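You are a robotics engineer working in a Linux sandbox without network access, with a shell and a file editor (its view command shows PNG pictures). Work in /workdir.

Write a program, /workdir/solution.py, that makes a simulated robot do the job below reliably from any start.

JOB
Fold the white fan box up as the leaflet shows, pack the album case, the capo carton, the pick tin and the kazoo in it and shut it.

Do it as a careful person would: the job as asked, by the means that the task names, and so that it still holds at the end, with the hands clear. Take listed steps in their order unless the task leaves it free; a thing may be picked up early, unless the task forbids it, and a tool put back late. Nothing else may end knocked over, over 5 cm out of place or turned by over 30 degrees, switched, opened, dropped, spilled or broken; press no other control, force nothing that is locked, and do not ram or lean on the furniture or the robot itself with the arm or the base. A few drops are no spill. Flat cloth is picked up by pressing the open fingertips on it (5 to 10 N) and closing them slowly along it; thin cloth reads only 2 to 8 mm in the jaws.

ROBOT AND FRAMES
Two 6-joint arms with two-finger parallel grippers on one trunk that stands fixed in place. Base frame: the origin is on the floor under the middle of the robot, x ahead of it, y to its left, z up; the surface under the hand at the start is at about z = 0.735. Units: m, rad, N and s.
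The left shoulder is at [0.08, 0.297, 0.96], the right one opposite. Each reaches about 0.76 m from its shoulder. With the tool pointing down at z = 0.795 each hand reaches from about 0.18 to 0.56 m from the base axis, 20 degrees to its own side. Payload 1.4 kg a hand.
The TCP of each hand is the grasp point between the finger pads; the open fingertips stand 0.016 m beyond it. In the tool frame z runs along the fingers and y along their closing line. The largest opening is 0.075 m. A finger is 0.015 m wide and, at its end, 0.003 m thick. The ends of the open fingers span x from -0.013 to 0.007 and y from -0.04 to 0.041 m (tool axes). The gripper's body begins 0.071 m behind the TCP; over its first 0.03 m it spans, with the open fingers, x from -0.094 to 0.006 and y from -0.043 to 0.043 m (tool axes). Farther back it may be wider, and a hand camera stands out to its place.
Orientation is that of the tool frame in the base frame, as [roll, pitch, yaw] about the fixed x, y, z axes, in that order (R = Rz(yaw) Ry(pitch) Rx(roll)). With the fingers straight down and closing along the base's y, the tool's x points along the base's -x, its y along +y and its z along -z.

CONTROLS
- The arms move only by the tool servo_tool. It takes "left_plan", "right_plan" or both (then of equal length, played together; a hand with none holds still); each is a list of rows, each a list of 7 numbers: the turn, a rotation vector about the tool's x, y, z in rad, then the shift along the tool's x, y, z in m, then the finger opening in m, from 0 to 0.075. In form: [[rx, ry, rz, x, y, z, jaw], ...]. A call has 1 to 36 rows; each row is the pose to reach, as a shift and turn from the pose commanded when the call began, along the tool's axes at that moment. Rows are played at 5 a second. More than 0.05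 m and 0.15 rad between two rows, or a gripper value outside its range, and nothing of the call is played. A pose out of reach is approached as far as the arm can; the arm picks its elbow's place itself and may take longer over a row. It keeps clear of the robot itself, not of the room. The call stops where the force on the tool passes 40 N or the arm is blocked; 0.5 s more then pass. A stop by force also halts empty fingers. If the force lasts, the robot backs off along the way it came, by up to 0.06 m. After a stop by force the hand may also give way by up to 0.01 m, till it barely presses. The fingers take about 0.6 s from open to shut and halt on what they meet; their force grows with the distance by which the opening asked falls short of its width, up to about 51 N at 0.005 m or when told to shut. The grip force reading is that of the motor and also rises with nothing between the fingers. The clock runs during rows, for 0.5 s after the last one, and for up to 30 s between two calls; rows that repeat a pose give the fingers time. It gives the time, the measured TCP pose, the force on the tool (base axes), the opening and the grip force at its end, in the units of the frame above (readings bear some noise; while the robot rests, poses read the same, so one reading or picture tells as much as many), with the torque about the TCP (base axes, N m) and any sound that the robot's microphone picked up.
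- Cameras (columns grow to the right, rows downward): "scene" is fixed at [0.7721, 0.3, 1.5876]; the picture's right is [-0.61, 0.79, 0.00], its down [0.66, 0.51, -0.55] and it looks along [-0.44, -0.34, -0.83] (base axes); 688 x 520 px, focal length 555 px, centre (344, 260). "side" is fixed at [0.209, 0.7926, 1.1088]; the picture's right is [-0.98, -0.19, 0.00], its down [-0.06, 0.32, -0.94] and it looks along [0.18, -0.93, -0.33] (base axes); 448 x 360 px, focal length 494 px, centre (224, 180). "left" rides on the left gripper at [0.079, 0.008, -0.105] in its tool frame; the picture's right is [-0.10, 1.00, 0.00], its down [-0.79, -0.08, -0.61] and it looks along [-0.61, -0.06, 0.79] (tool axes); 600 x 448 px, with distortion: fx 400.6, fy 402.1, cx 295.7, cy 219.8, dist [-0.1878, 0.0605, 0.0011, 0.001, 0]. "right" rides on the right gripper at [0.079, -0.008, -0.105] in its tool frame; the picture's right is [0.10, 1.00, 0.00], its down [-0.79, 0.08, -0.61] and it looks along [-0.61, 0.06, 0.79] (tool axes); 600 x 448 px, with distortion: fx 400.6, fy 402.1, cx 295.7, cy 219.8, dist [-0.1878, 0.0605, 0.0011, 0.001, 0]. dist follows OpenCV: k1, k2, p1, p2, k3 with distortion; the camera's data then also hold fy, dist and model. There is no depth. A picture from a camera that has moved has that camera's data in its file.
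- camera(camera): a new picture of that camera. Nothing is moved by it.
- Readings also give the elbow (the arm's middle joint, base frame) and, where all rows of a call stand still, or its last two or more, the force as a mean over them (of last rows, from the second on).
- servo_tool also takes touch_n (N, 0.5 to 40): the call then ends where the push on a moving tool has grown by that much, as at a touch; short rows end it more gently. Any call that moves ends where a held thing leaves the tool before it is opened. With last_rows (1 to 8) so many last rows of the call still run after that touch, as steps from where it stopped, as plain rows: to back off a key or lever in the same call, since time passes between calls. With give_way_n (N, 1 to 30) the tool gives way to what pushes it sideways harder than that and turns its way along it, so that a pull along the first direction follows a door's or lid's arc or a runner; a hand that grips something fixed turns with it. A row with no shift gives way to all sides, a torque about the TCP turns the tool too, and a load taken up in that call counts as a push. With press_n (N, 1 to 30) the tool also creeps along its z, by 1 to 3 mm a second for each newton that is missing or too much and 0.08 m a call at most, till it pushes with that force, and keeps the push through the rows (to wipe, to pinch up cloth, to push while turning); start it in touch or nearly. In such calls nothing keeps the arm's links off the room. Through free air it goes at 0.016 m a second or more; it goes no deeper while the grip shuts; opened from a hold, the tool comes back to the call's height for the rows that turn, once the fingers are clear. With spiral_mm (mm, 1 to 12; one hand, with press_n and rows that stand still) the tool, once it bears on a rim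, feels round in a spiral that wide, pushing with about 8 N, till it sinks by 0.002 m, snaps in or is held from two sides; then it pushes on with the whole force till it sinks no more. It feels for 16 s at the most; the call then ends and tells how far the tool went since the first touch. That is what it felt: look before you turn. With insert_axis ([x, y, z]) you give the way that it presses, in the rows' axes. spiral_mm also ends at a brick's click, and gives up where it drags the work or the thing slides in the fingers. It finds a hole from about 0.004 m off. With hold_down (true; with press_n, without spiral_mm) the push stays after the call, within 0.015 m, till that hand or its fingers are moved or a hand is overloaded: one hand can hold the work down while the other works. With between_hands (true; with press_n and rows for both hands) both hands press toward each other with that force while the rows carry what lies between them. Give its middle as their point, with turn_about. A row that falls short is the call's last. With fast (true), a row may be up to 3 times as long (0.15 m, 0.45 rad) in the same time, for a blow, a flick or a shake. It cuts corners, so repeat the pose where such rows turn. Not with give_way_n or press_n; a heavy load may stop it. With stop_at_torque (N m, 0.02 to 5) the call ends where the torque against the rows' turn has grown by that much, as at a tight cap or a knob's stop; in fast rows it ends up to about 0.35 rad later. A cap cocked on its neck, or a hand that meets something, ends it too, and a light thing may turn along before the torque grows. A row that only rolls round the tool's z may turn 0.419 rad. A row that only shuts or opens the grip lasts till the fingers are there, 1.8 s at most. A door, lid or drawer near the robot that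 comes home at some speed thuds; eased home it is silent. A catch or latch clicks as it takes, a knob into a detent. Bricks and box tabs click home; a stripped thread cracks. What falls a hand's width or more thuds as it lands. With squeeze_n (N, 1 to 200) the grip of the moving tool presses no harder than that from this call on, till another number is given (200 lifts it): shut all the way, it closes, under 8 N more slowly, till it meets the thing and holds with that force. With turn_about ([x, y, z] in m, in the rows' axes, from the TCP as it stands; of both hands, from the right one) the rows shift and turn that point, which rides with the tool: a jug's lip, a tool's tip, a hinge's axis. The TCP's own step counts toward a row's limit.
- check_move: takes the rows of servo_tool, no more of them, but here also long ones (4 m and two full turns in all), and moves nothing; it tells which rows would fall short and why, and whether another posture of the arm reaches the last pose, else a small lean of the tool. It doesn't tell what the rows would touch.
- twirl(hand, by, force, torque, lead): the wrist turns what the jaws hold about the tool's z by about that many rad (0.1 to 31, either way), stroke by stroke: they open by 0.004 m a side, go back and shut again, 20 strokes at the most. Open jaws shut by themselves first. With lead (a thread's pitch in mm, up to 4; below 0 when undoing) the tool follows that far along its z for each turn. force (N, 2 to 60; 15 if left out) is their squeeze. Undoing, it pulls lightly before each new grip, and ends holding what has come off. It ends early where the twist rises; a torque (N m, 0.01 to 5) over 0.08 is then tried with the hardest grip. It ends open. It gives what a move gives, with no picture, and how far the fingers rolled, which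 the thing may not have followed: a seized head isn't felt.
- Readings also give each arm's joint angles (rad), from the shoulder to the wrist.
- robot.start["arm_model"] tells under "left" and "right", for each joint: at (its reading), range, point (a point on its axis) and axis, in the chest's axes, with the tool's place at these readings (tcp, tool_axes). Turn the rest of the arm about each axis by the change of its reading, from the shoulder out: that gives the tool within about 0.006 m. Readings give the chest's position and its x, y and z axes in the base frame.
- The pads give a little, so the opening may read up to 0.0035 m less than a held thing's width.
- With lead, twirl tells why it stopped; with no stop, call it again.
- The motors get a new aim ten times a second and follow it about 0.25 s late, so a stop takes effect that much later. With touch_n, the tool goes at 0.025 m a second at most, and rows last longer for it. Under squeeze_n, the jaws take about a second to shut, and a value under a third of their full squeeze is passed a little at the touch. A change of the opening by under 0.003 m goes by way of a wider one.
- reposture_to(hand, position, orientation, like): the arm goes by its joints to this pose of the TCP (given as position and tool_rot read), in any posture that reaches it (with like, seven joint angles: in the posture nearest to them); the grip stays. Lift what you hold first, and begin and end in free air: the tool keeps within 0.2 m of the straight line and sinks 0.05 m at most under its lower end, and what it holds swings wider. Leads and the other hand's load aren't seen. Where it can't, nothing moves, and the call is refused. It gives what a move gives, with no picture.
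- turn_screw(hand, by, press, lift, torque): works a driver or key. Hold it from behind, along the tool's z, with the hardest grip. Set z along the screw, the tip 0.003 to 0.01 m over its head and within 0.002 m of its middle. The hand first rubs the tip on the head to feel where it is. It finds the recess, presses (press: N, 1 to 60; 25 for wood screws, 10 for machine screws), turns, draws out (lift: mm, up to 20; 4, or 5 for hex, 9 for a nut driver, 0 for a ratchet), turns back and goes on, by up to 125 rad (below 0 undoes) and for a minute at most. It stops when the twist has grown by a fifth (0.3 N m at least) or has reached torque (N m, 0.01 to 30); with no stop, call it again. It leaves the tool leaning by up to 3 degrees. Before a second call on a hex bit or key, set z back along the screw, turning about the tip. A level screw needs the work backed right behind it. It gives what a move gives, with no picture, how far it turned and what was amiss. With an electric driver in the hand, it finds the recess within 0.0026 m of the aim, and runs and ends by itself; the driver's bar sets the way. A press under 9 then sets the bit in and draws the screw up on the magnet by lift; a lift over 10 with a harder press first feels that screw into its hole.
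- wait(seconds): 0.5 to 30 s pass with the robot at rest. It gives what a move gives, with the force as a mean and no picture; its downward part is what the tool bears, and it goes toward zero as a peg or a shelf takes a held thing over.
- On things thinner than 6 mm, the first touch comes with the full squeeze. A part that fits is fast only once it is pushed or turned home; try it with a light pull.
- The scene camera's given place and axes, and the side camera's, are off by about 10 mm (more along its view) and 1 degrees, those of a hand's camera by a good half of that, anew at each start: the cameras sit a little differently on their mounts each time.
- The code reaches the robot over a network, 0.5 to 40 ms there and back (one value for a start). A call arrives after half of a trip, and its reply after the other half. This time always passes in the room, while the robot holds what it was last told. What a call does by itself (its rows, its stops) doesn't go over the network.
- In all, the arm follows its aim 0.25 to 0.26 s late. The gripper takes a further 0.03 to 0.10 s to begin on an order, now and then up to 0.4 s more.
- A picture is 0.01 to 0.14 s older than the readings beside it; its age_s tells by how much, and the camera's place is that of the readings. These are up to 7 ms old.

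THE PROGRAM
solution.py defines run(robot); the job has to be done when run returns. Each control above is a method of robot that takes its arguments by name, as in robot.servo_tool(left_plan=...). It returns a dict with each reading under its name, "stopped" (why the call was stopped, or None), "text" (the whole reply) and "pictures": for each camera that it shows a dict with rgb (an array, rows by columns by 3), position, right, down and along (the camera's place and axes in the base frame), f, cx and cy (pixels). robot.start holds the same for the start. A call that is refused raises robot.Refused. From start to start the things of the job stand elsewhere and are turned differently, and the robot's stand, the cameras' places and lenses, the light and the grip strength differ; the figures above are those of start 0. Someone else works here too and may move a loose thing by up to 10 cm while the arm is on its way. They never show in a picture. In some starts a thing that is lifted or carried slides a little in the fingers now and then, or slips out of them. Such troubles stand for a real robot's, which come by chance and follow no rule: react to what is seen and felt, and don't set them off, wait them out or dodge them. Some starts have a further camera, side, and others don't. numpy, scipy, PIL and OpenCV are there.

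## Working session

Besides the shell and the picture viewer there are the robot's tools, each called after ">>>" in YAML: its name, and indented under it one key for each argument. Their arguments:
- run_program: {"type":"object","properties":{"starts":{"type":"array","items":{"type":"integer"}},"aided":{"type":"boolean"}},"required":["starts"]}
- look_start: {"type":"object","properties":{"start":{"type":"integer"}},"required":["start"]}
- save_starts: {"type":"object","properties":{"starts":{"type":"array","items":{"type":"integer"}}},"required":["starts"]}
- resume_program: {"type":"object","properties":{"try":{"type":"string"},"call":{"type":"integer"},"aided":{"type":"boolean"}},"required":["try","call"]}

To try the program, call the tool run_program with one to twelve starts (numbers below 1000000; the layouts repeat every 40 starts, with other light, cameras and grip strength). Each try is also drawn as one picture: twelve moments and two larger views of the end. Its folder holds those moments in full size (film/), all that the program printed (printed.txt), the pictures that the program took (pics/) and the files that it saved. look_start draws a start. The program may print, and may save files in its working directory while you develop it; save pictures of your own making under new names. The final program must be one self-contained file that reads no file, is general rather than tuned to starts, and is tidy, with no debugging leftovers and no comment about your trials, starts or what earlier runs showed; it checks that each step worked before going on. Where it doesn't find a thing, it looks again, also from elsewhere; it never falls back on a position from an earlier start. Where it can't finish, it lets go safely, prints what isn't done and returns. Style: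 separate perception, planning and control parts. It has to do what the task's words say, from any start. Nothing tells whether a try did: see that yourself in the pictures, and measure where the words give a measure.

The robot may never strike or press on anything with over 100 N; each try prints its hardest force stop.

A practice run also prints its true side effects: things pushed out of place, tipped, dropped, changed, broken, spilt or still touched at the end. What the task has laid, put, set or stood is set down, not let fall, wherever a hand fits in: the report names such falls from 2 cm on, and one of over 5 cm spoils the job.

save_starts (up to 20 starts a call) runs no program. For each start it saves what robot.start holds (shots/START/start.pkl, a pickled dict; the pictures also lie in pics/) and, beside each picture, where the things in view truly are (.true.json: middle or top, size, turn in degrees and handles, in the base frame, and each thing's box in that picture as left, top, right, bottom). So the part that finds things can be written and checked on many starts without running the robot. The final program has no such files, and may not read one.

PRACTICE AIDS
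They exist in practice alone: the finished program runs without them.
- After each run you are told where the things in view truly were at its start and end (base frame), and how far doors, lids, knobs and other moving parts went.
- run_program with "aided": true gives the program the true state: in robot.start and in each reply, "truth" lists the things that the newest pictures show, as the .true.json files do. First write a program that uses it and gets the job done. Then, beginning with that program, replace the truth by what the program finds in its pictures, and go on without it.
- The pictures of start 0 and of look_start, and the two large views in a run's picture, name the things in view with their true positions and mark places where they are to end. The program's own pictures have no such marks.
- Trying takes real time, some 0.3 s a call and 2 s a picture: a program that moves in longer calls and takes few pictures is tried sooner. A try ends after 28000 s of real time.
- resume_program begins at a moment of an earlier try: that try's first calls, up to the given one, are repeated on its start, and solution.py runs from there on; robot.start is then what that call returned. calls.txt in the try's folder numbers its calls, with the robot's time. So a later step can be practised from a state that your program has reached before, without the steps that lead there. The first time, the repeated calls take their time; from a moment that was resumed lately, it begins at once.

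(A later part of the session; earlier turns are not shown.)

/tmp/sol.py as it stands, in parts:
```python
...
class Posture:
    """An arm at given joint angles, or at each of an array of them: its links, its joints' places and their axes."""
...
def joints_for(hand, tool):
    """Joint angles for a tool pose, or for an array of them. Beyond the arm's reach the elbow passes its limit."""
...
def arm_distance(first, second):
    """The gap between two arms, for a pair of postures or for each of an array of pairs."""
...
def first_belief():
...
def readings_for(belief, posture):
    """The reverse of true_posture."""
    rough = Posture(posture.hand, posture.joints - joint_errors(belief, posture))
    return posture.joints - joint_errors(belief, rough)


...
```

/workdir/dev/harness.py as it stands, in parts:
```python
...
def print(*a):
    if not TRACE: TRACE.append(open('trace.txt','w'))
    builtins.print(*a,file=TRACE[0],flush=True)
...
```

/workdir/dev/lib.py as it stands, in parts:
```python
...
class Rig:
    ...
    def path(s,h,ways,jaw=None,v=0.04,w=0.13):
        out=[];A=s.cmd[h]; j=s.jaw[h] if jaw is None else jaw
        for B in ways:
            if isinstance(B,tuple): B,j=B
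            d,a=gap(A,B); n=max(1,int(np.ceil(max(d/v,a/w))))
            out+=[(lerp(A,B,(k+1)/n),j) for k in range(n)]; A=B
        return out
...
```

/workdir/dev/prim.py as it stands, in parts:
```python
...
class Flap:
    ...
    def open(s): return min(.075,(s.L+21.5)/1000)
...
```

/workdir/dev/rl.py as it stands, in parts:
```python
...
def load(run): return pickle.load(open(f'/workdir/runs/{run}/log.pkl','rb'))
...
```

```bash
cd /workdir; sed -n 233,296p src/i_styles.py; cat > dev/t_ears.py <<'E'
import sys,pickle,glob; sys.path[:0]=['/workdir/src','/workdir/dev']
from o_job import *
for d in sorted(glob.glob('/workdir/runs/09[78]_start*')+glob.glob('/workdir/runs/10[1-9]_start*')):
    C=pickle.load(open(d+'/log.pkl','rb'))['calls']; i=[k for k,c in enumerate(C) if 'tilt_tray' in ''.join(c['at']) and c['name']=='servo_tool']
    if not i: continue
    tf=C[i[0]]['truth'][1]; b=first_belief(); b.mean[:]=C[i[0]]['belief']; mx=lambda n:max(c['truth'][1].get(n,0) for c in C[:i[0]])
    T=[c['truth'][1].get('base',0) for c in C[i[0]:i[0]+16]]
    print(d[14:],' '.join('%s %.0f (%.0f) max %.0f'%(n[0],tf[n],b[n][0],mx(n)) for n in('near back ear','far back ear')),'| front max %.0f %.0f'%(mx('near front ear'),mx('far front ear')),'T %.0f'%max(T))
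E
python dev/t_ears.py
```

```text
SHUT_BLADE = np.vstack([finger_points(SHUT, sign, np.arange(TIP_Z, -56, -3)) for sign in (-1, 1)]) - TIP_Z * Z


class Sweeper(Part):
    """Sweeps an ear round its crease with the shut fingertips."""
    RADIUS = 46
    # The ear's angle, how far its wall gives way and the height of the fingertips.
    SWEEP = ((20, 9, 20), (45, 10, 28), (70, 8, 35), (95, 1, 35), (115, -5, 33), (135, -5, 30), (140, -5, 30))

    def __init__(self, hand, name, axes):
        self.hand, self.name, self.axes = hand, name, axes
        self.works = (PANELS[name].parent,)
        self.side, self.end = PANELS[self.works[0]].outward[0], PANELS[name].outward[1]
        overhangs = [self.overhang(angle, WALLS_UP[self.works[0]] + 3, 21) / 30 for angle in (10, 45, 80)]
        self.cost = np.maximum(overhangs, 0.2) @ [12, 8, 2] - 4.4

    def directions(self, angle, wall):
        """Up the ear's crease, from it along the ear, and the way that the ear moves."""
        inward = np.array([-self.side * sin(wall), 0, cos(wall)])
        return (np.array([self.side * cos(wall), 0, sin(wall)]), cos(angle) * self.end * Y + sin(angle) * inward,
                cos(angle) * inward - sin(angle) * self.end * Y)

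    def overhang(self, angle, wall, height):
        """How far the fingers stand out toward the ear, below its top edge."""
        up, _, onward = self.directions(angle, wall)
        blade = SHUT_BLADE @ self.axes.T
        return (blade[blade @ up < 51.5 - height] @ onward).max()

    def at(self, angle, wall, height, **options):
        up, along, onward = self.directions(angle, wall)
        point = np.array([self.side * SIDE_CREASE, self.end * EAR_CREASE, CARD / 2]) + height * up + self.RADIUS * along
        return Way(placed(self.axes, TIP_Z * Z, point - (self.overhang(angle, wall, height) + CARD / 2) * onward), **options)

    def hover(self):
        return raised(self.at(-15, WALLS_UP[self.works[0]], 18), 70, jaw=SHUT, pushes=[])

    def get_behind(self, angle, wall):
        behind = self.at(angle - 17, wall, 18, stride=20)
        return [raised(behind, 55), behind]

    def sweep(self, angle, wall):
        return [self.at(ear, min(wall + give, 91), height, stride=15) for ear, give, height in self.SWEEP if ear > angle]

    def let_go(self, wall):
        clear = self.at(78, wall - 1, 35)
        return [self.at(115, wall - 5, 33), clear, raised(clear, 55)]

    def on_wall(self, wall, gap=0.0, **options):
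        """Outside the ear's wall, near its top edge."""
        up, inward, _ = self.directions(90, wall)
        blade = SHUT_BLADE @ self.axes.T
        point = np.array([self.side * SIDE_CREASE, self.end * 50, CARD / 2]) + 38 * up
        return Way(placed(self.axes, TIP_Z * Z, point - ((blade[blade @ up < 15] @ inward).max() + CARD / 2 + gap) * inward), **options)

    def right_wall(self, wall):
        """Pushes the wall, which the sweep has bent outward, upright once more."""
        outside = self.on_wall(wall - 6, 10, stride=20)
        return [raised(outside, 50), Way(rows=2), outside, self.on_wall(92, pushes=[(-2 * self.side * X, TIP_Z * Z)], stride=8),
                Way(rows=6), replace(outside, pushes=[]), raised(outside, 50)]

    def preview(self):
        wall = WALLS_UP[self.works[0]]
        return [self.hover(), self.at(-17, wall, 18), *self.sweep(0, wall)[1::2], self.on_wall(wall - 6, 10)]

097_start1 n 82 (81) max 142 f 83 (82) max 142 | front max 140 135 T 81
097_start13 n 83 (84) max 142 f 83 (81) max 142 | front max 137 140 T 88
097_start19 n 82 (83) max 140 f 83 (82) max 143 | front max 140 140 T 87
097_start2 n 88 (87) max 150 f 80 (79) max 139 | front max 145 134 T 86
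097_start3 n 83 (84) max 142 f 82 (81) max 140 | front max 141 135 T 88
097_start5 n 84 (83) max 143 f 82 (82) max 141 | front max 141 133 T 86
097_start6 n 81 (84) max 139 f 85 (84) max 145 | front max 144 138 T 84
097_start7 n 84 (84) max 143 f 77 (77) max 138 | front max 142 135 T 0
098_start11 n 83 (85) max 142 f 83 (82) max 142 | front max 142 140 T 82
098_start2 n 88 (89) max 151 f 81 (82) max 140 | front max 137 134 T 87
098_start25 n 84 (84) max 143 f 81 (78) max 139 | front max 139 135 T 80
098_start36 n 82 (82) max 140 f 83 (82) max 142 | front max 140 138 T 90
098_start38 n 82 (80) max 140 f 85 (84) max 145 | front max 138 136 T 73
098_start7 n 84 (84) max 143 f 80 (78) max 138 | front max 143 128 T 83
098_start9 n 84 (83) max 143 f 85 (83) max 145 | front max 133 134 T 83
101_start12 n 82 (82) max 140 f 86 (85) max 148 | front max 139 137 T 82
101_start19 n 81 (82) max 139 f 84 (82) max 143 | front max 139 140 T 89
101_start26 n 81 (80) max 139 f 80 (79) max 138 | front max 132 133 T 89
101_start27 n 81 (81) max 138 f 83 (83) max 143 | front max 144 141 T 83
101_start28 n 80 (80) max 137 f 85 (85) max 147 | front max 144 138 T 4
101_start35 n 76 (75) max 130 f 81 (79) max 140 | front max 139 131 T 13
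101_start38 n 82 (83) max 141 f 84 (82) max 143 | front max 144 138 T 87
101_start39 n 83 (84) max 142 f 83 (80) max 143 | front max 140 144 T 87
```

```bash
cd /workdir; cat > /tmp/t.py <<'E'
import sys,pickle; sys.path[:0]=['/workdir/src','/workdir/dev']
from o_job import *
np.set_printoptions(precision=1,suppress=True,linewidth=200)
for run,ns in (('101_start12',(216,217,233)),('101_start27',None)):
    C=pickle.load(open(f'/workdir/runs/{run}/log.pkl','rb'))['calls']
    for c in C:
        if (ns and c['n'] in ns) or (not ns and c['at']==['tilt_tray:258']):
            b=first_belief(); b.mean[:]=c['belief']; P={}
            for h in HANDS:
                aim=Posture(h,joints_for(h,c['aim'][h])); P[h]=aim
                if h=='left': print(run,c['n'],'true aim',np.degrees(aim.joints),'read aim',np.degrees(readings_for(b,aim)),'now',np.degrees(c['r']['left_joint angles']))
            print('  gap true',arm_distance(P['left'],P['right']),'gap read',arm_distance(*(Posture(h,readings_for(b,P[h])) for h in HANDS)), c['r']['text'][:300] if c['r']['stopped'] else '')
print(np.degrees(JOINT_LOW),np.degrees(JOINT_HIGH))
E
python /tmp/t.py; sed -n 217p runs/101_start12/calls.txt | cut -c1-300
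```

```text
101_start12 216 true aim [ 43.2  43.  114.7 -23.3  73.8  57.6] read aim [ 39.8  44.4 113.  -17.1  70.3  52.8] now [ 40.1  44.5   0.  112.7 -17.3  70.   53.4]
  gap true 207.27660914849022 gap read 213.2878747305802 
101_start12 217 true aim [57.4 55.6 54.1 22.9 84.2 67.5] read aim [54.  56.8 52.1 29.1 80.7 62.8] now [53.9 57.   0.  52.1 25.2 80.1 63.3]
  gap true 74.55579251690699 gap read 89.63977775756157 time: 542.3
left_position: [0.3846, -0.2602, 0.904]
left_tool_rot: [-2.354, 0.215, -2.962]
left_contact_force: [-0.7, -0.2, 1.1]
left_moment: [-0.02, -0.01, -0.02]
left_width: 0.0021
left_grip_force: 0.0
left_joint angles: [0.941, 0.995, 0.0, 0.909, 0.44, 1.398, 1.105]
left_elbow: [0.202, 0.1051, 1.
101_start12 233 true aim [60.  51.  62.5 18.9 86.4 69.5] read aim [56.7 52.2 60.7 25.2 82.8 64.6] now [56.7 52.3  0.  61.1 20.6 81.9 65.4]
  gap true 73.686195201719 gap read 105.49022420301156 time: 570.0
left_position: [0.3548, -0.263, 0.904]
left_tool_rot: [-2.351, 0.213, -2.96]
left_contact_force: [0.9, -0.6, 0.9]
left_moment: [-0.04, -0.04, 0.02]
left_width: 0.0021
left_grip_force: 0.1
left_joint angles: [0.99, 0.913, 0.0, 1.066, 0.36, 1.429, 1.141]
left_elbow: [0.1859, 0.1092, 1.1212
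101_start27 191 true aim [ 63.6  56.4  55.4  15.3 103.5  70.8] read aim [ 63.7  56.7  53.9  13.4 103.5  71.1] now [ 63.2  57.    0.   54.2  12.  105.5  71. ]
  gap true 59.74745909304875 gap read 55.632834539147176 
[-148.  -88.    2.  -88.    2. -118.] [173. 118. 175.  88. 178. 118.]
217 542.3 s servo_tool
```

```bash
cd /workdir; wc -l src/*.py; ls dev; cat solution.py
```

```text
   156 src/a_geometry.py
   150 src/b_arm.py
   115 src/c_box.py
    37 src/d_goods.py
   486 src/e_vision.py
   123 src/f_room.py
   104 src/g_goods.py
   130 src/g_tracker.py
   111 src/h_ways.py
   681 src/i_styles.py
   310 src/j_planner.py
   165 src/k_control.py
   265 src/l_worker.py
   301 src/m_fold.py
   200 src/n_pack.py
    63 src/o_job.py
  3397 total
__pycache__
build.py
coll.py
dry.py
dry2.py
dry_all.txt
ed.py
fit0.pkl
fit0.py
fit1.py
goods0.py
goods1.py
goods2.py
h_lift.py
harness.py
kin.py
layouts.py
lc.py
lib.py
mkstate.py
model.py
mont.py
names.py
over.py
plot.py
prim.py
probe.py
rg.py
rl.py
rooms.pkl
state.pkl
stub.sh
t_all.py
t_arm.py
t_cal.py
t_ears.py
t_fing.py
t_fing2.py
t_geo.py
t_goods.py
t_goods2.py
t_mode.py
t_mode2.py
t_multi.py
t_near.py
t_pack.py
t_plan.py
t_prior.py
t_probe.py
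t_room.py
t_seen.py
t_stat.py
t_stat2.py
t_tin.py
t_track.py
topv.py
v
vis.py
x_held.py
x_lift.py
x_mid.py
x_red.py
x_roll.py
x_v.py
import sys; sys.path.insert(0,'/workdir/dev'); import harness
def run(robot): harness.launch(robot, patience=3, calls=900)
```

```bash
cd /workdir; cat src/l_worker.py src/k_control.py
```

```text
from j_planner import *
from k_control import *
# ======================================================================================================================
# Skills: looking, getting into position and moving the box
# ======================================================================================================================

# Yaw, leans along u and v, the v looked at and the height of the views that tell how each arm truly stands.
SURVEY = {"right": ((0, 0, 0, 0, 170), (55, 0, 0, 40, 120), (90, 20, 0, -40, 100), (-50, 0, 0, -220, 130), (15, 10, 25, 0, 110)),
          "left": ((-45, 0, 0, 110, 170), (-95, 0, -10, 60, 130), (-10, 10, -30, 90, 100))}
WHOLE_TABLE = (np.array([420.0, -170.0, 0.0]), (250, 290, 80))
NEARBY = (130, 130, 32)


class Worker:
    """Joins perception, planning and control."""

    def __init__(self, robot):
        self.tracker = Tracker()
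        self.rig = Rig(robot, self.tracker)
        self.planner = Planner(self.tracker)
        self.fixed_cameras = [camera for camera in ("scene", "side") if camera in robot.start["pictures"]]
        self.doubts = ()      # other states of the folds that the last move may have left
        self.looked = set()   # cameras that have looked since the last move
        self.busy = ()        # the parts that the hands are playing
        self.failed = []      # parts that didn't do what they should

    def do(self, *paths, squeeze=None):
        """Plays pairs of a part and its ways, in the box frame, together."""
        self.looked = set()
        self.rig.move({part.hand: ways for part, ways in paths}, self.tracker.box, squeeze)

    def foresee(self, folds, *doubts, shift=4.0):
        """Tells the tracker what the coming move should do to the folds, and what it may do instead."""
        self.tracker.unsettle(shift, shift / 3)
        self.tracker.expect(folds)
        self.doubts = doubts

    def doubt_tilt(self, *shares):
        """Takes note that a tilted tray may have sunk to shares of its tilt, which lifts the lid."""
        tilt = self.tracker.folds["base"]
        states = [{"base": (share * tilt, 0.3 + 0.4 * share * tilt), "back wall": ((1 - share) * tilt, 6)} for share in shares]
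        self.doubts = (*self.doubts, *(state for state in states if tilt > 5 and state not in self.doubts))

    def felt(self, part, contact):
        """Where a point of a hand is in the plane of its stance."""
        return part.stance.locate(inverse(self.tracker.box) @ self.rig.measured(part.hand), contact)

    def await_grip(self, part, force):
        """Gives slow jaws time to come up to a force, and tells whether they did."""
        for _ in range(3):
            if self.rig.grip_force(part.hand) < force:
                self.do((part, [Way(rows=3)]))
        return self.rig.grip_force(part.hand) >= force

    def check_holds(self, *parts, tolerance=22):
        """Makes sure that hands which press on the box haven't slipped off it."""
        for part in parts:
            tools = self.rig.measured(part.hand), self.rig.aimed(part.hand).tool
            if length(apply(tools[0], TIP_Z * Z) - apply(tools[1], TIP_Z * Z)) > tolerance:
                raise Interrupted(f"the {part.hand} hand has slipped")

    # ---- Travel

    def routes(self, goals, order):
        """The least gap and the paths when the hands go to their goals one after the other."""
        postures, gaps, paths = {hand: self.rig.aimed(hand) for hand in HANDS}, [0.0], []
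        for hand in order:
            goal = goals[hand]
            arrived = Posture(hand, joints_for(hand, goal.tool))
            distance, angle = separation(postures[hand].tool, goal.tool)
            if distance > 12 or angle > 4 or abs(goal.jaw - self.rig.arms[hand].jaw) > 1:
                opening = max(goal.jaw, self.rig.arms[hand].jaw)
                gap, tools = self.planner.route(postures[hand], goal.tool, postures[OTHER[hand]], opening)
                paths.append({hand: [Way(tool, [], goal.jaw, rows=1) for tool in tools] + [Way(rows=1)]})
                gaps += [gap, arm_distance(arrived, postures[OTHER[hand]]) - 15]
                postures[hand] = arrived
        return min(gaps), paths

    def go_to(self, hovers):
        """Brings hands to ways given in the base frame, and parks the others."""
        self.rig.forget_stops()
        parked = {hand: Way(PARKED[hand], jaw=self.rig.arms[hand].jaw) for hand in HANDS}
        orders = (HANDS, HANDS[::-1]) if "left" not in hovers else (HANDS[::-1], HANDS)
        gap, paths = max((self.routes({**parked, **hovers}, order) for order in orders), key=lambda route: route[0])
        if gap < -10 and hovers:
            self.go_to({})
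            gap, paths = max((self.routes({**parked, **hovers}, order) for order in orders), key=lambda route: route[0])
        for path in paths:
            self.looked = set()
            self.rig.move(path, squeeze=FULL_SQUEEZE)
            self.rig.check_arrival(*path)

    def hover(self, parts):
        self.busy = parts
        self.go_to({part.hand: replace(part.hover(), tool=self.tracker.box @ part.hover().tool) for part in parts})

    def extra_cost(self, part):
        """Prefers parts that haven't failed and that begin near where the hand is."""
        joints = joints_for(part.hand, self.tracker.box @ part.hover().tool)
        return 10 * self.failed.count(part) + 1.5 * np.abs(joints - self.rig.aimed(part.hand).joints).max()

    def choose(self, task):
        return self.planner.choose(task, self.tracker.box[None], self.extra_cost)

    def get_ready(self, task):
        """Brings the best parts for a task over the box, and looks from there."""
        for _ in range(3):
            planned = self.tracker.box
            worth, parts = self.choose(task)
            if worth < 0:
                break
            self.hover(parts)
            if self.look(*(part.hand for part in parts)):
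                distance, angle = separation(planned, self.tracker.box)
                if distance < 15 and angle < 5:
                    return parts
        raise Interrupted("the box doesn't lie where the hands can work on it")

    def back_off(self):
        """Unloads the hands, lets go of what they pinch and lifts them off the box."""
        for hand in HANDS:
            tool, width = self.rig.measured(hand), self.rig.width(hand)
            if tool[2, 3] < TABLE_Z + 190:
                opening = min(WIDEST, width + 25)
                drawn = Way(shifted(tool, -50 * tool[:3, 2]), stride=15)
                with suppress(Interrupted):
                    self.rig.move({hand: [Way(tool, [], rows=5), Way(jaw=opening, rows=4), drawn, raised(drawn, 40)]},
                                  squeeze=FULL_SQUEEZE)
        self.looked = set()
        self.tracker.unsettle(8, 3, 4)
        self.doubt_tilt(0)

    # ---- Looking

    def sees_box(self, *cameras):
        found = self.tracker.correct([self.rig.view(camera) for camera in cameras], self.doubts)
        if found:
            self.doubts = ()
            self.looked |= set(cameras)
        return found

    def look(self, *cameras):
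        """Looks at the box. Tells whether it was in sight, so that the hands didn't have to leave and search."""
        cameras = [camera for camera in cameras if camera not in self.looked]
        if not cameras or self.sees_box(*cameras):
            return True
        self.tracker.unsettle(8, 3, 3)
        if self.sees_box("scene", *(camera for camera in cameras if camera != "scene")):
            return True
        self.back_off()
        self.find_box((self.tracker.belief["box"].copy(), NEARBY), WHOLE_TABLE)
        return False

    def search_views(self):
        """Pictures of the table from one place after another."""
        if self.planner.room:
            self.go_to({})
        yield from (self.rig.view(camera) for camera in self.fixed_cameras)
        for hand, y in (("right", -180), ("left", 100), ("right", -360)):
            self.rig.reposture(hand, pose(DOWN, (290, y, 1020)))
            view = self.rig.view(hand)
            self.rig.reposture(hand, PARKED[hand])
            yield view

    def find_box(self, *areas):
        for view in self.search_views():
            self.tracker.note_posture(view)
            if any(self.tracker.search(view, *area, self.doubts) for area in areas):
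                self.doubts = ()
                return view
        raise Unfinished("the box can't be found")

    def map_room(self, views):
        board, _ = max((search_board(self.tracker.belief, view) for view in views), key=lambda found: found[1])
        self.planner.room = Room(self.tracker.belief, views, board)

    def survey(self):
        for _ in range(4):
            with suppress(Interrupted):
                if self.gauge_blank():
                    return
        raise Unfinished("the blank can't be measured")

    def gauge_blank(self):
        """Finds the flat blank, uses it as a gauge for the arms and cameras, and maps the table."""
        for hand in HANDS:
            self.rig.reposture(hand, PARKED[hand])
        self.tracker.belief = first_belief()
        self.map_room([self.find_box(WHOLE_TABLE)])
        seen = [sum(self.survey_view(hand, *style) for style in styles) for hand, styles in SURVEY.items()]
        self.go_to({"left": Way(pose(DOWN, (300, 190, 1000)), jaw=WIDEST)})
        overview = self.rig.view("left")
        self.go_to({})
        views = [self.rig.view(camera) for camera in self.fixed_cameras]
        if min(seen) < 2 or not self.tracker.correct(views[:1]):
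            return False
        self.tracker.correct(views[1:] + [overview])
        self.map_room([views[0], overview])
        return True

    def survey_view(self, hand, yaw, lean_u, lean_v, v, height):
        worth, parts = self.choose(looking_task(hand, yaw, lean_u, lean_v, (0, v), height, {}))
        if worth < 0:
            return False
        self.hover(parts)
        return self.tracker.gauge(self.rig.view(hand))

    # ---- Sliding the box

    def pinch(self, pincher):
        """Takes a standing panel between the fingers."""
        self.do((pincher, pincher.take()), squeeze=FULL_SQUEEZE)
        self.tracker.unsettle(3, 1)
        self.tracker.belief.loosen(pincher.name, 3)
        if not self.await_grip(pincher, 15) or not 0.8 < self.rig.width(pincher.hand) < 5:
            raise Interrupted(f"the {pincher.name} isn't between the fingers")

    def grip_on_box(self, part):
        return inverse(self.rig.measured(part.hand)) @ self.tracker.box

    def follow(self, part, grip):
        """Moves the believed box along with the hand that holds it."""
        self.tracker.belief["box"][:] = place_of(self.rig.measured(part.hand) @ grip)

    def carry(self, goal):
        """Slides the box toward a place. Tells whether a hand is able to."""
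        part, places = self.planner.plan_carry(goal, self.tracker.folds, self.extra_cost)
        if part:
            self.slide(part, places)
        return part is not None

    def slide(self, part, places):
        self.hover([part])
        if not self.look(part.hand) or length(self.tracker.belief["box"] - places[0]) > 15:
            return
        if isinstance(part, Pincher):
            self.pinch(part)
        else:
            self.do((part, part.press()))
        grip, start = self.grip_on_box(part), self.tracker.belief["box"].copy()
        places[:, 2] += start[2] - places[0, 2]
        tool = inverse(self.tracker.box) @ self.rig.aimed(part.hand).tool
        pushes = None if isinstance(part, Pincher) else [(part.force * (0.45 * unit((places[-1] - start) * [1, 1, 0]) - Z), TIP_Z * Z)]
        slide = [Way(on_table(place) @ tool, pushes, stride=18) for place in np.linspace(start, places[-1], 5)[1:]]
        try:
            self.rig.move({part.hand: slide + [Way(rows=2)]}, holding=pushes is None)
        finally:
            self.follow(part, grip)
            slip = 3 if isinstance(part, Pincher) else 5 + 0.15 * length(places[-1] - start)
            self.tracker.unsettle(slip, slip / 2.5)
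        self.do((part, part.let_go()))
        self.doubt_tilt(0)
        self.look(*["scene"] * bool(self.doubts), part.hand)

    def make_room(self, stage, tasks):
        """Slides the box until the hands can do the tasks that are left of a stage."""
        names = list(self.planner.stages)
        later = [self.planner.stages[name] for name in names[names.index(stage) + 1:][:5]]
        for attempt in range(5):
            worth = self.planner.rate(tasks, self.tracker.belief["box"])
            if worth > 9 - 2 * attempt:
                return
            best, goal = self.planner.best_place(tasks, later, self.tracker.folds)
            if worth > max(best - 3, 1) or not self.carry(goal):
                return
from g_tracker import *
from h_ways import *
# ======================================================================================================================
# Control
# ======================================================================================================================

ROWS_A_CALL = 36
FULL_SQUEEZE = 200
FREE_STEP, LOADED_STEP = 0.13, 0.06


class Interrupted(Exception):
    """A move ended before its last row."""


@dataclass
class Command:
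    tool: np.ndarray
    jaw: float
    joint_step: float          # the most that a joint may turn in a row on the way there


@dataclass
class ArmState:
    command: np.ndarray        # the pose last sent to the arm
    joints: np.ndarray         # the readings that it is meant to give
    jaw: float
    heading: np.ndarray = field(default_factory=lambda: np.zeros(6))   # for each joint, the way it last went
    wrench: np.ndarray = field(default_factory=lambda: np.zeros(6))
    in_step: bool = True       # whether the command is known
    was_stopped: bool = False  # whether a stop has left it known only roughly


class Rig:
    """Moves the soft arms to true poses: it allows for their errors, their friction and the loads that they bear."""

    def __init__(self, robot, tracker):
        self.robot, self.tracker = robot, tracker
        self.readings = robot.start
        self.has_clicked = False
        self.arms = {hand: self.resting(hand, in_step=False) for hand in HANDS}

    def resting(self, hand, in_step=True):
        tool = tool_reading(self.readings, hand)
        return ArmState(tool, joints_for(hand, tool), min(self.width(hand), WIDEST), in_step=in_step)

    def width(self, hand):
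        return 1000 * self.readings[hand + "_width"]

    def grip_force(self, hand):
        return self.readings[hand + "_grip_force"]

    def aimed(self, hand):
        return true_posture(self.tracker.belief, hand, self.arms[hand].joints)

    def measured(self, hand):
        """The true pose of the tool, by the readings and the load."""
        posture = true_posture(self.tracker.belief, hand, joints_for(hand, tool_reading(self.readings, hand)))
        return Posture(hand, posture.joints - JOINT_FLEX * posture.torques(self.arms[hand].wrench)).tool

    def check_arrival(self, hand):
        """Makes sure that a hand in free air stands where it was sent."""
        distance, angle = separation(tool_reading(self.readings, hand), self.arms[hand].command)
        if distance > 22 or angle > 5:
            self.arms[hand] = self.resting(hand, in_step=False)
            raise Interrupted(f"the {hand} hand is off its way")

    def forget_stops(self):
        """For hands in free air: has them take a fresh command before they next move, if they were stopped."""
        for arm in self.arms.values():
            arm.in_step &= not arm.was_stopped

    def view(self, camera):
        return View(camera, self.robot.camera(camera=camera)["pictures"][camera], self.readings)

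    def take(self, reply):
        self.readings = reply
        self.has_clicked |= any("heard" in line and "click" in line for line in reply["text"].splitlines())

    def wait(self, seconds):
        self.take(self.robot.wait(seconds=seconds))

    def reposture(self, hand, tool):
        """Goes by the joints to a pose of the readings. This unloads the arm and makes its command known."""
        tool = Posture(hand, nearest_reachable(hand, joints_for(hand, tool))).tool
        try:
            self.take(self.robot.reposture_to(hand=hand, position=(tool[:3, 3] / 1000).tolist(),
                                              orientation=Rotation.from_matrix(tool[:3, :3]).as_euler("xyz").tolist()))
        except self.robot.Refused as refusal:
            self.arms[hand].in_step = True
            raise Interrupted(str(refusal)) from refusal
        self.arms[hand] = ArmState(tool, joints_for(hand, tool), self.arms[hand].jaw)

    def commands(self, hand, frame, ways):
        """The command for each row of a path in a frame."""
        if not self.arms[hand].in_step:
            self.reposture(hand, tool_reading(self.readings, hand))
        arm, back = self.arms[hand], inverse(frame)
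        rows = path_rows(ways, back @ self.aimed(hand).tool, turned_wrench(back, arm.wrench), arm.jaw)
        commands = []
        for tool, wrench, jaw in rows:
            posture = Posture(hand, joints_for(hand, frame @ tool))
            joints = nearest_reachable(hand, readings_for(self.tracker.belief, posture))
            arm.heading = np.clip(arm.heading + (joints - arm.joints) / np.radians(0.15), -1, 1)
            arm.joints, arm.wrench, arm.jaw = joints, turned_wrench(frame, wrench), jaw
            lead = posture.friction_band() * arm.heading + posture.torques(arm.wrench) * JOINT_GIVE
            command = Posture(hand, nearest_reachable(hand, joints + lead)).tool
            commands.append(Command(command, jaw, LOADED_STEP if length(wrench[:3]) > 7 else FREE_STEP))
        return commands

    def rows_through(self, goals):
        """Rows, each with a command for each hand, that go through the goals in steps that the arms can follow."""
        last, rows = {hand: self.arms[hand].command for hand in goals[0]}, []
        for goal in goals:
            count = 1
            for hand, command in goal.items():
                distance, angle = separation(last[hand], command.tool)
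                turned = np.abs(joints_for(hand, command.tool) - joints_for(hand, last[hand])) * [1, 1, 1, 0.7, 0.7, 0.5]
                count = max(count, int(np.ceil(max(distance / 48, angle / 8.3, turned.max() / command.joint_step))))
            rows += [{hand: replace(command, tool=between(last[hand], command.tool, share)) for hand, command in goal.items()}
                     for share in np.arange(1, count + 1) / count]
            last = {hand: command.tool for hand, command in goal.items()}
        return rows

    def move(self, paths, frame=np.eye(4), squeeze=None, holding=False):
        """Plays paths, given by hand in a frame, together. Unless holding, it goes on where card leaves the fingers."""
        commands = {hand: self.commands(hand, frame, ways) for hand, ways in paths.items()}
        rows = self.rows_through([{hand: steps[min(number, len(steps) - 1)] for hand, steps in commands.items()}
                                  for number in range(max(map(len, commands.values())))])
        while rows:
            stopped = self.play(rows[:ROWS_A_CALL], squeeze)
            if "out of reach" in self.readings["text"]:
                self.arms.update({hand: self.resting(hand, in_step=False) for hand in (HANDS if stopped else paths)})
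                raise Interrupted("a pose was out of reach")
            if not stopped:
                rows = rows[ROWS_A_CALL:]
            elif "left the tool" in stopped and not holding:
                rows = self.taken_up_again(rows, stopped)
            else:
                self.arms = {hand: replace(self.resting(hand), was_stopped=True) for hand in HANDS}
                raise Interrupted(stopped)

    def taken_up_again(self, rows, stopped):
        """The rows that a stop has left, for both hands, as it has unloaded both."""
        number = re.search(r"row (\d+)", stopped)
        still = {hand: Command(arm.command, arm.jaw, LOADED_STEP) for hand, arm in self.arms.items()}
        for hand, arm in self.arms.items():
            arm.command, arm.was_stopped = tool_reading(self.readings, hand), True
        first = min(int(number.group(1)) if number else ROWS_A_CALL, len(rows)) - 1
        return self.rows_through([{**still, **row} for row in rows[first:]])

    def play(self, rows, squeeze):
        """Sends rows to the robot, and tells why it stopped, if it did."""
        options = {} if squeeze is None else {"squeeze_n": squeeze}
        for hand in rows[0]:
            steps = [(inverse(self.arms[hand].command) @ row[hand].tool, row[hand].jaw) for row in rows]
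            options[hand + "_plan"] = [[*rotation_vector(step[:3, :3]).tolist(), *(step[:3, 3] / 1000).tolist(),
                                        float(np.clip(jaw, 0, WIDEST)) / 1000] for step, jaw in steps]
            self.arms[hand].command = rows[-1][hand].tool
        try:
            self.take(self.robot.servo_tool(**options))
        except self.robot.Refused as refusal:
            self.arms = {hand: self.resting(hand, in_step=False) for hand in HANDS}
            raise Interrupted(str(refusal)) from refusal
        return self.readings["stopped"]
```

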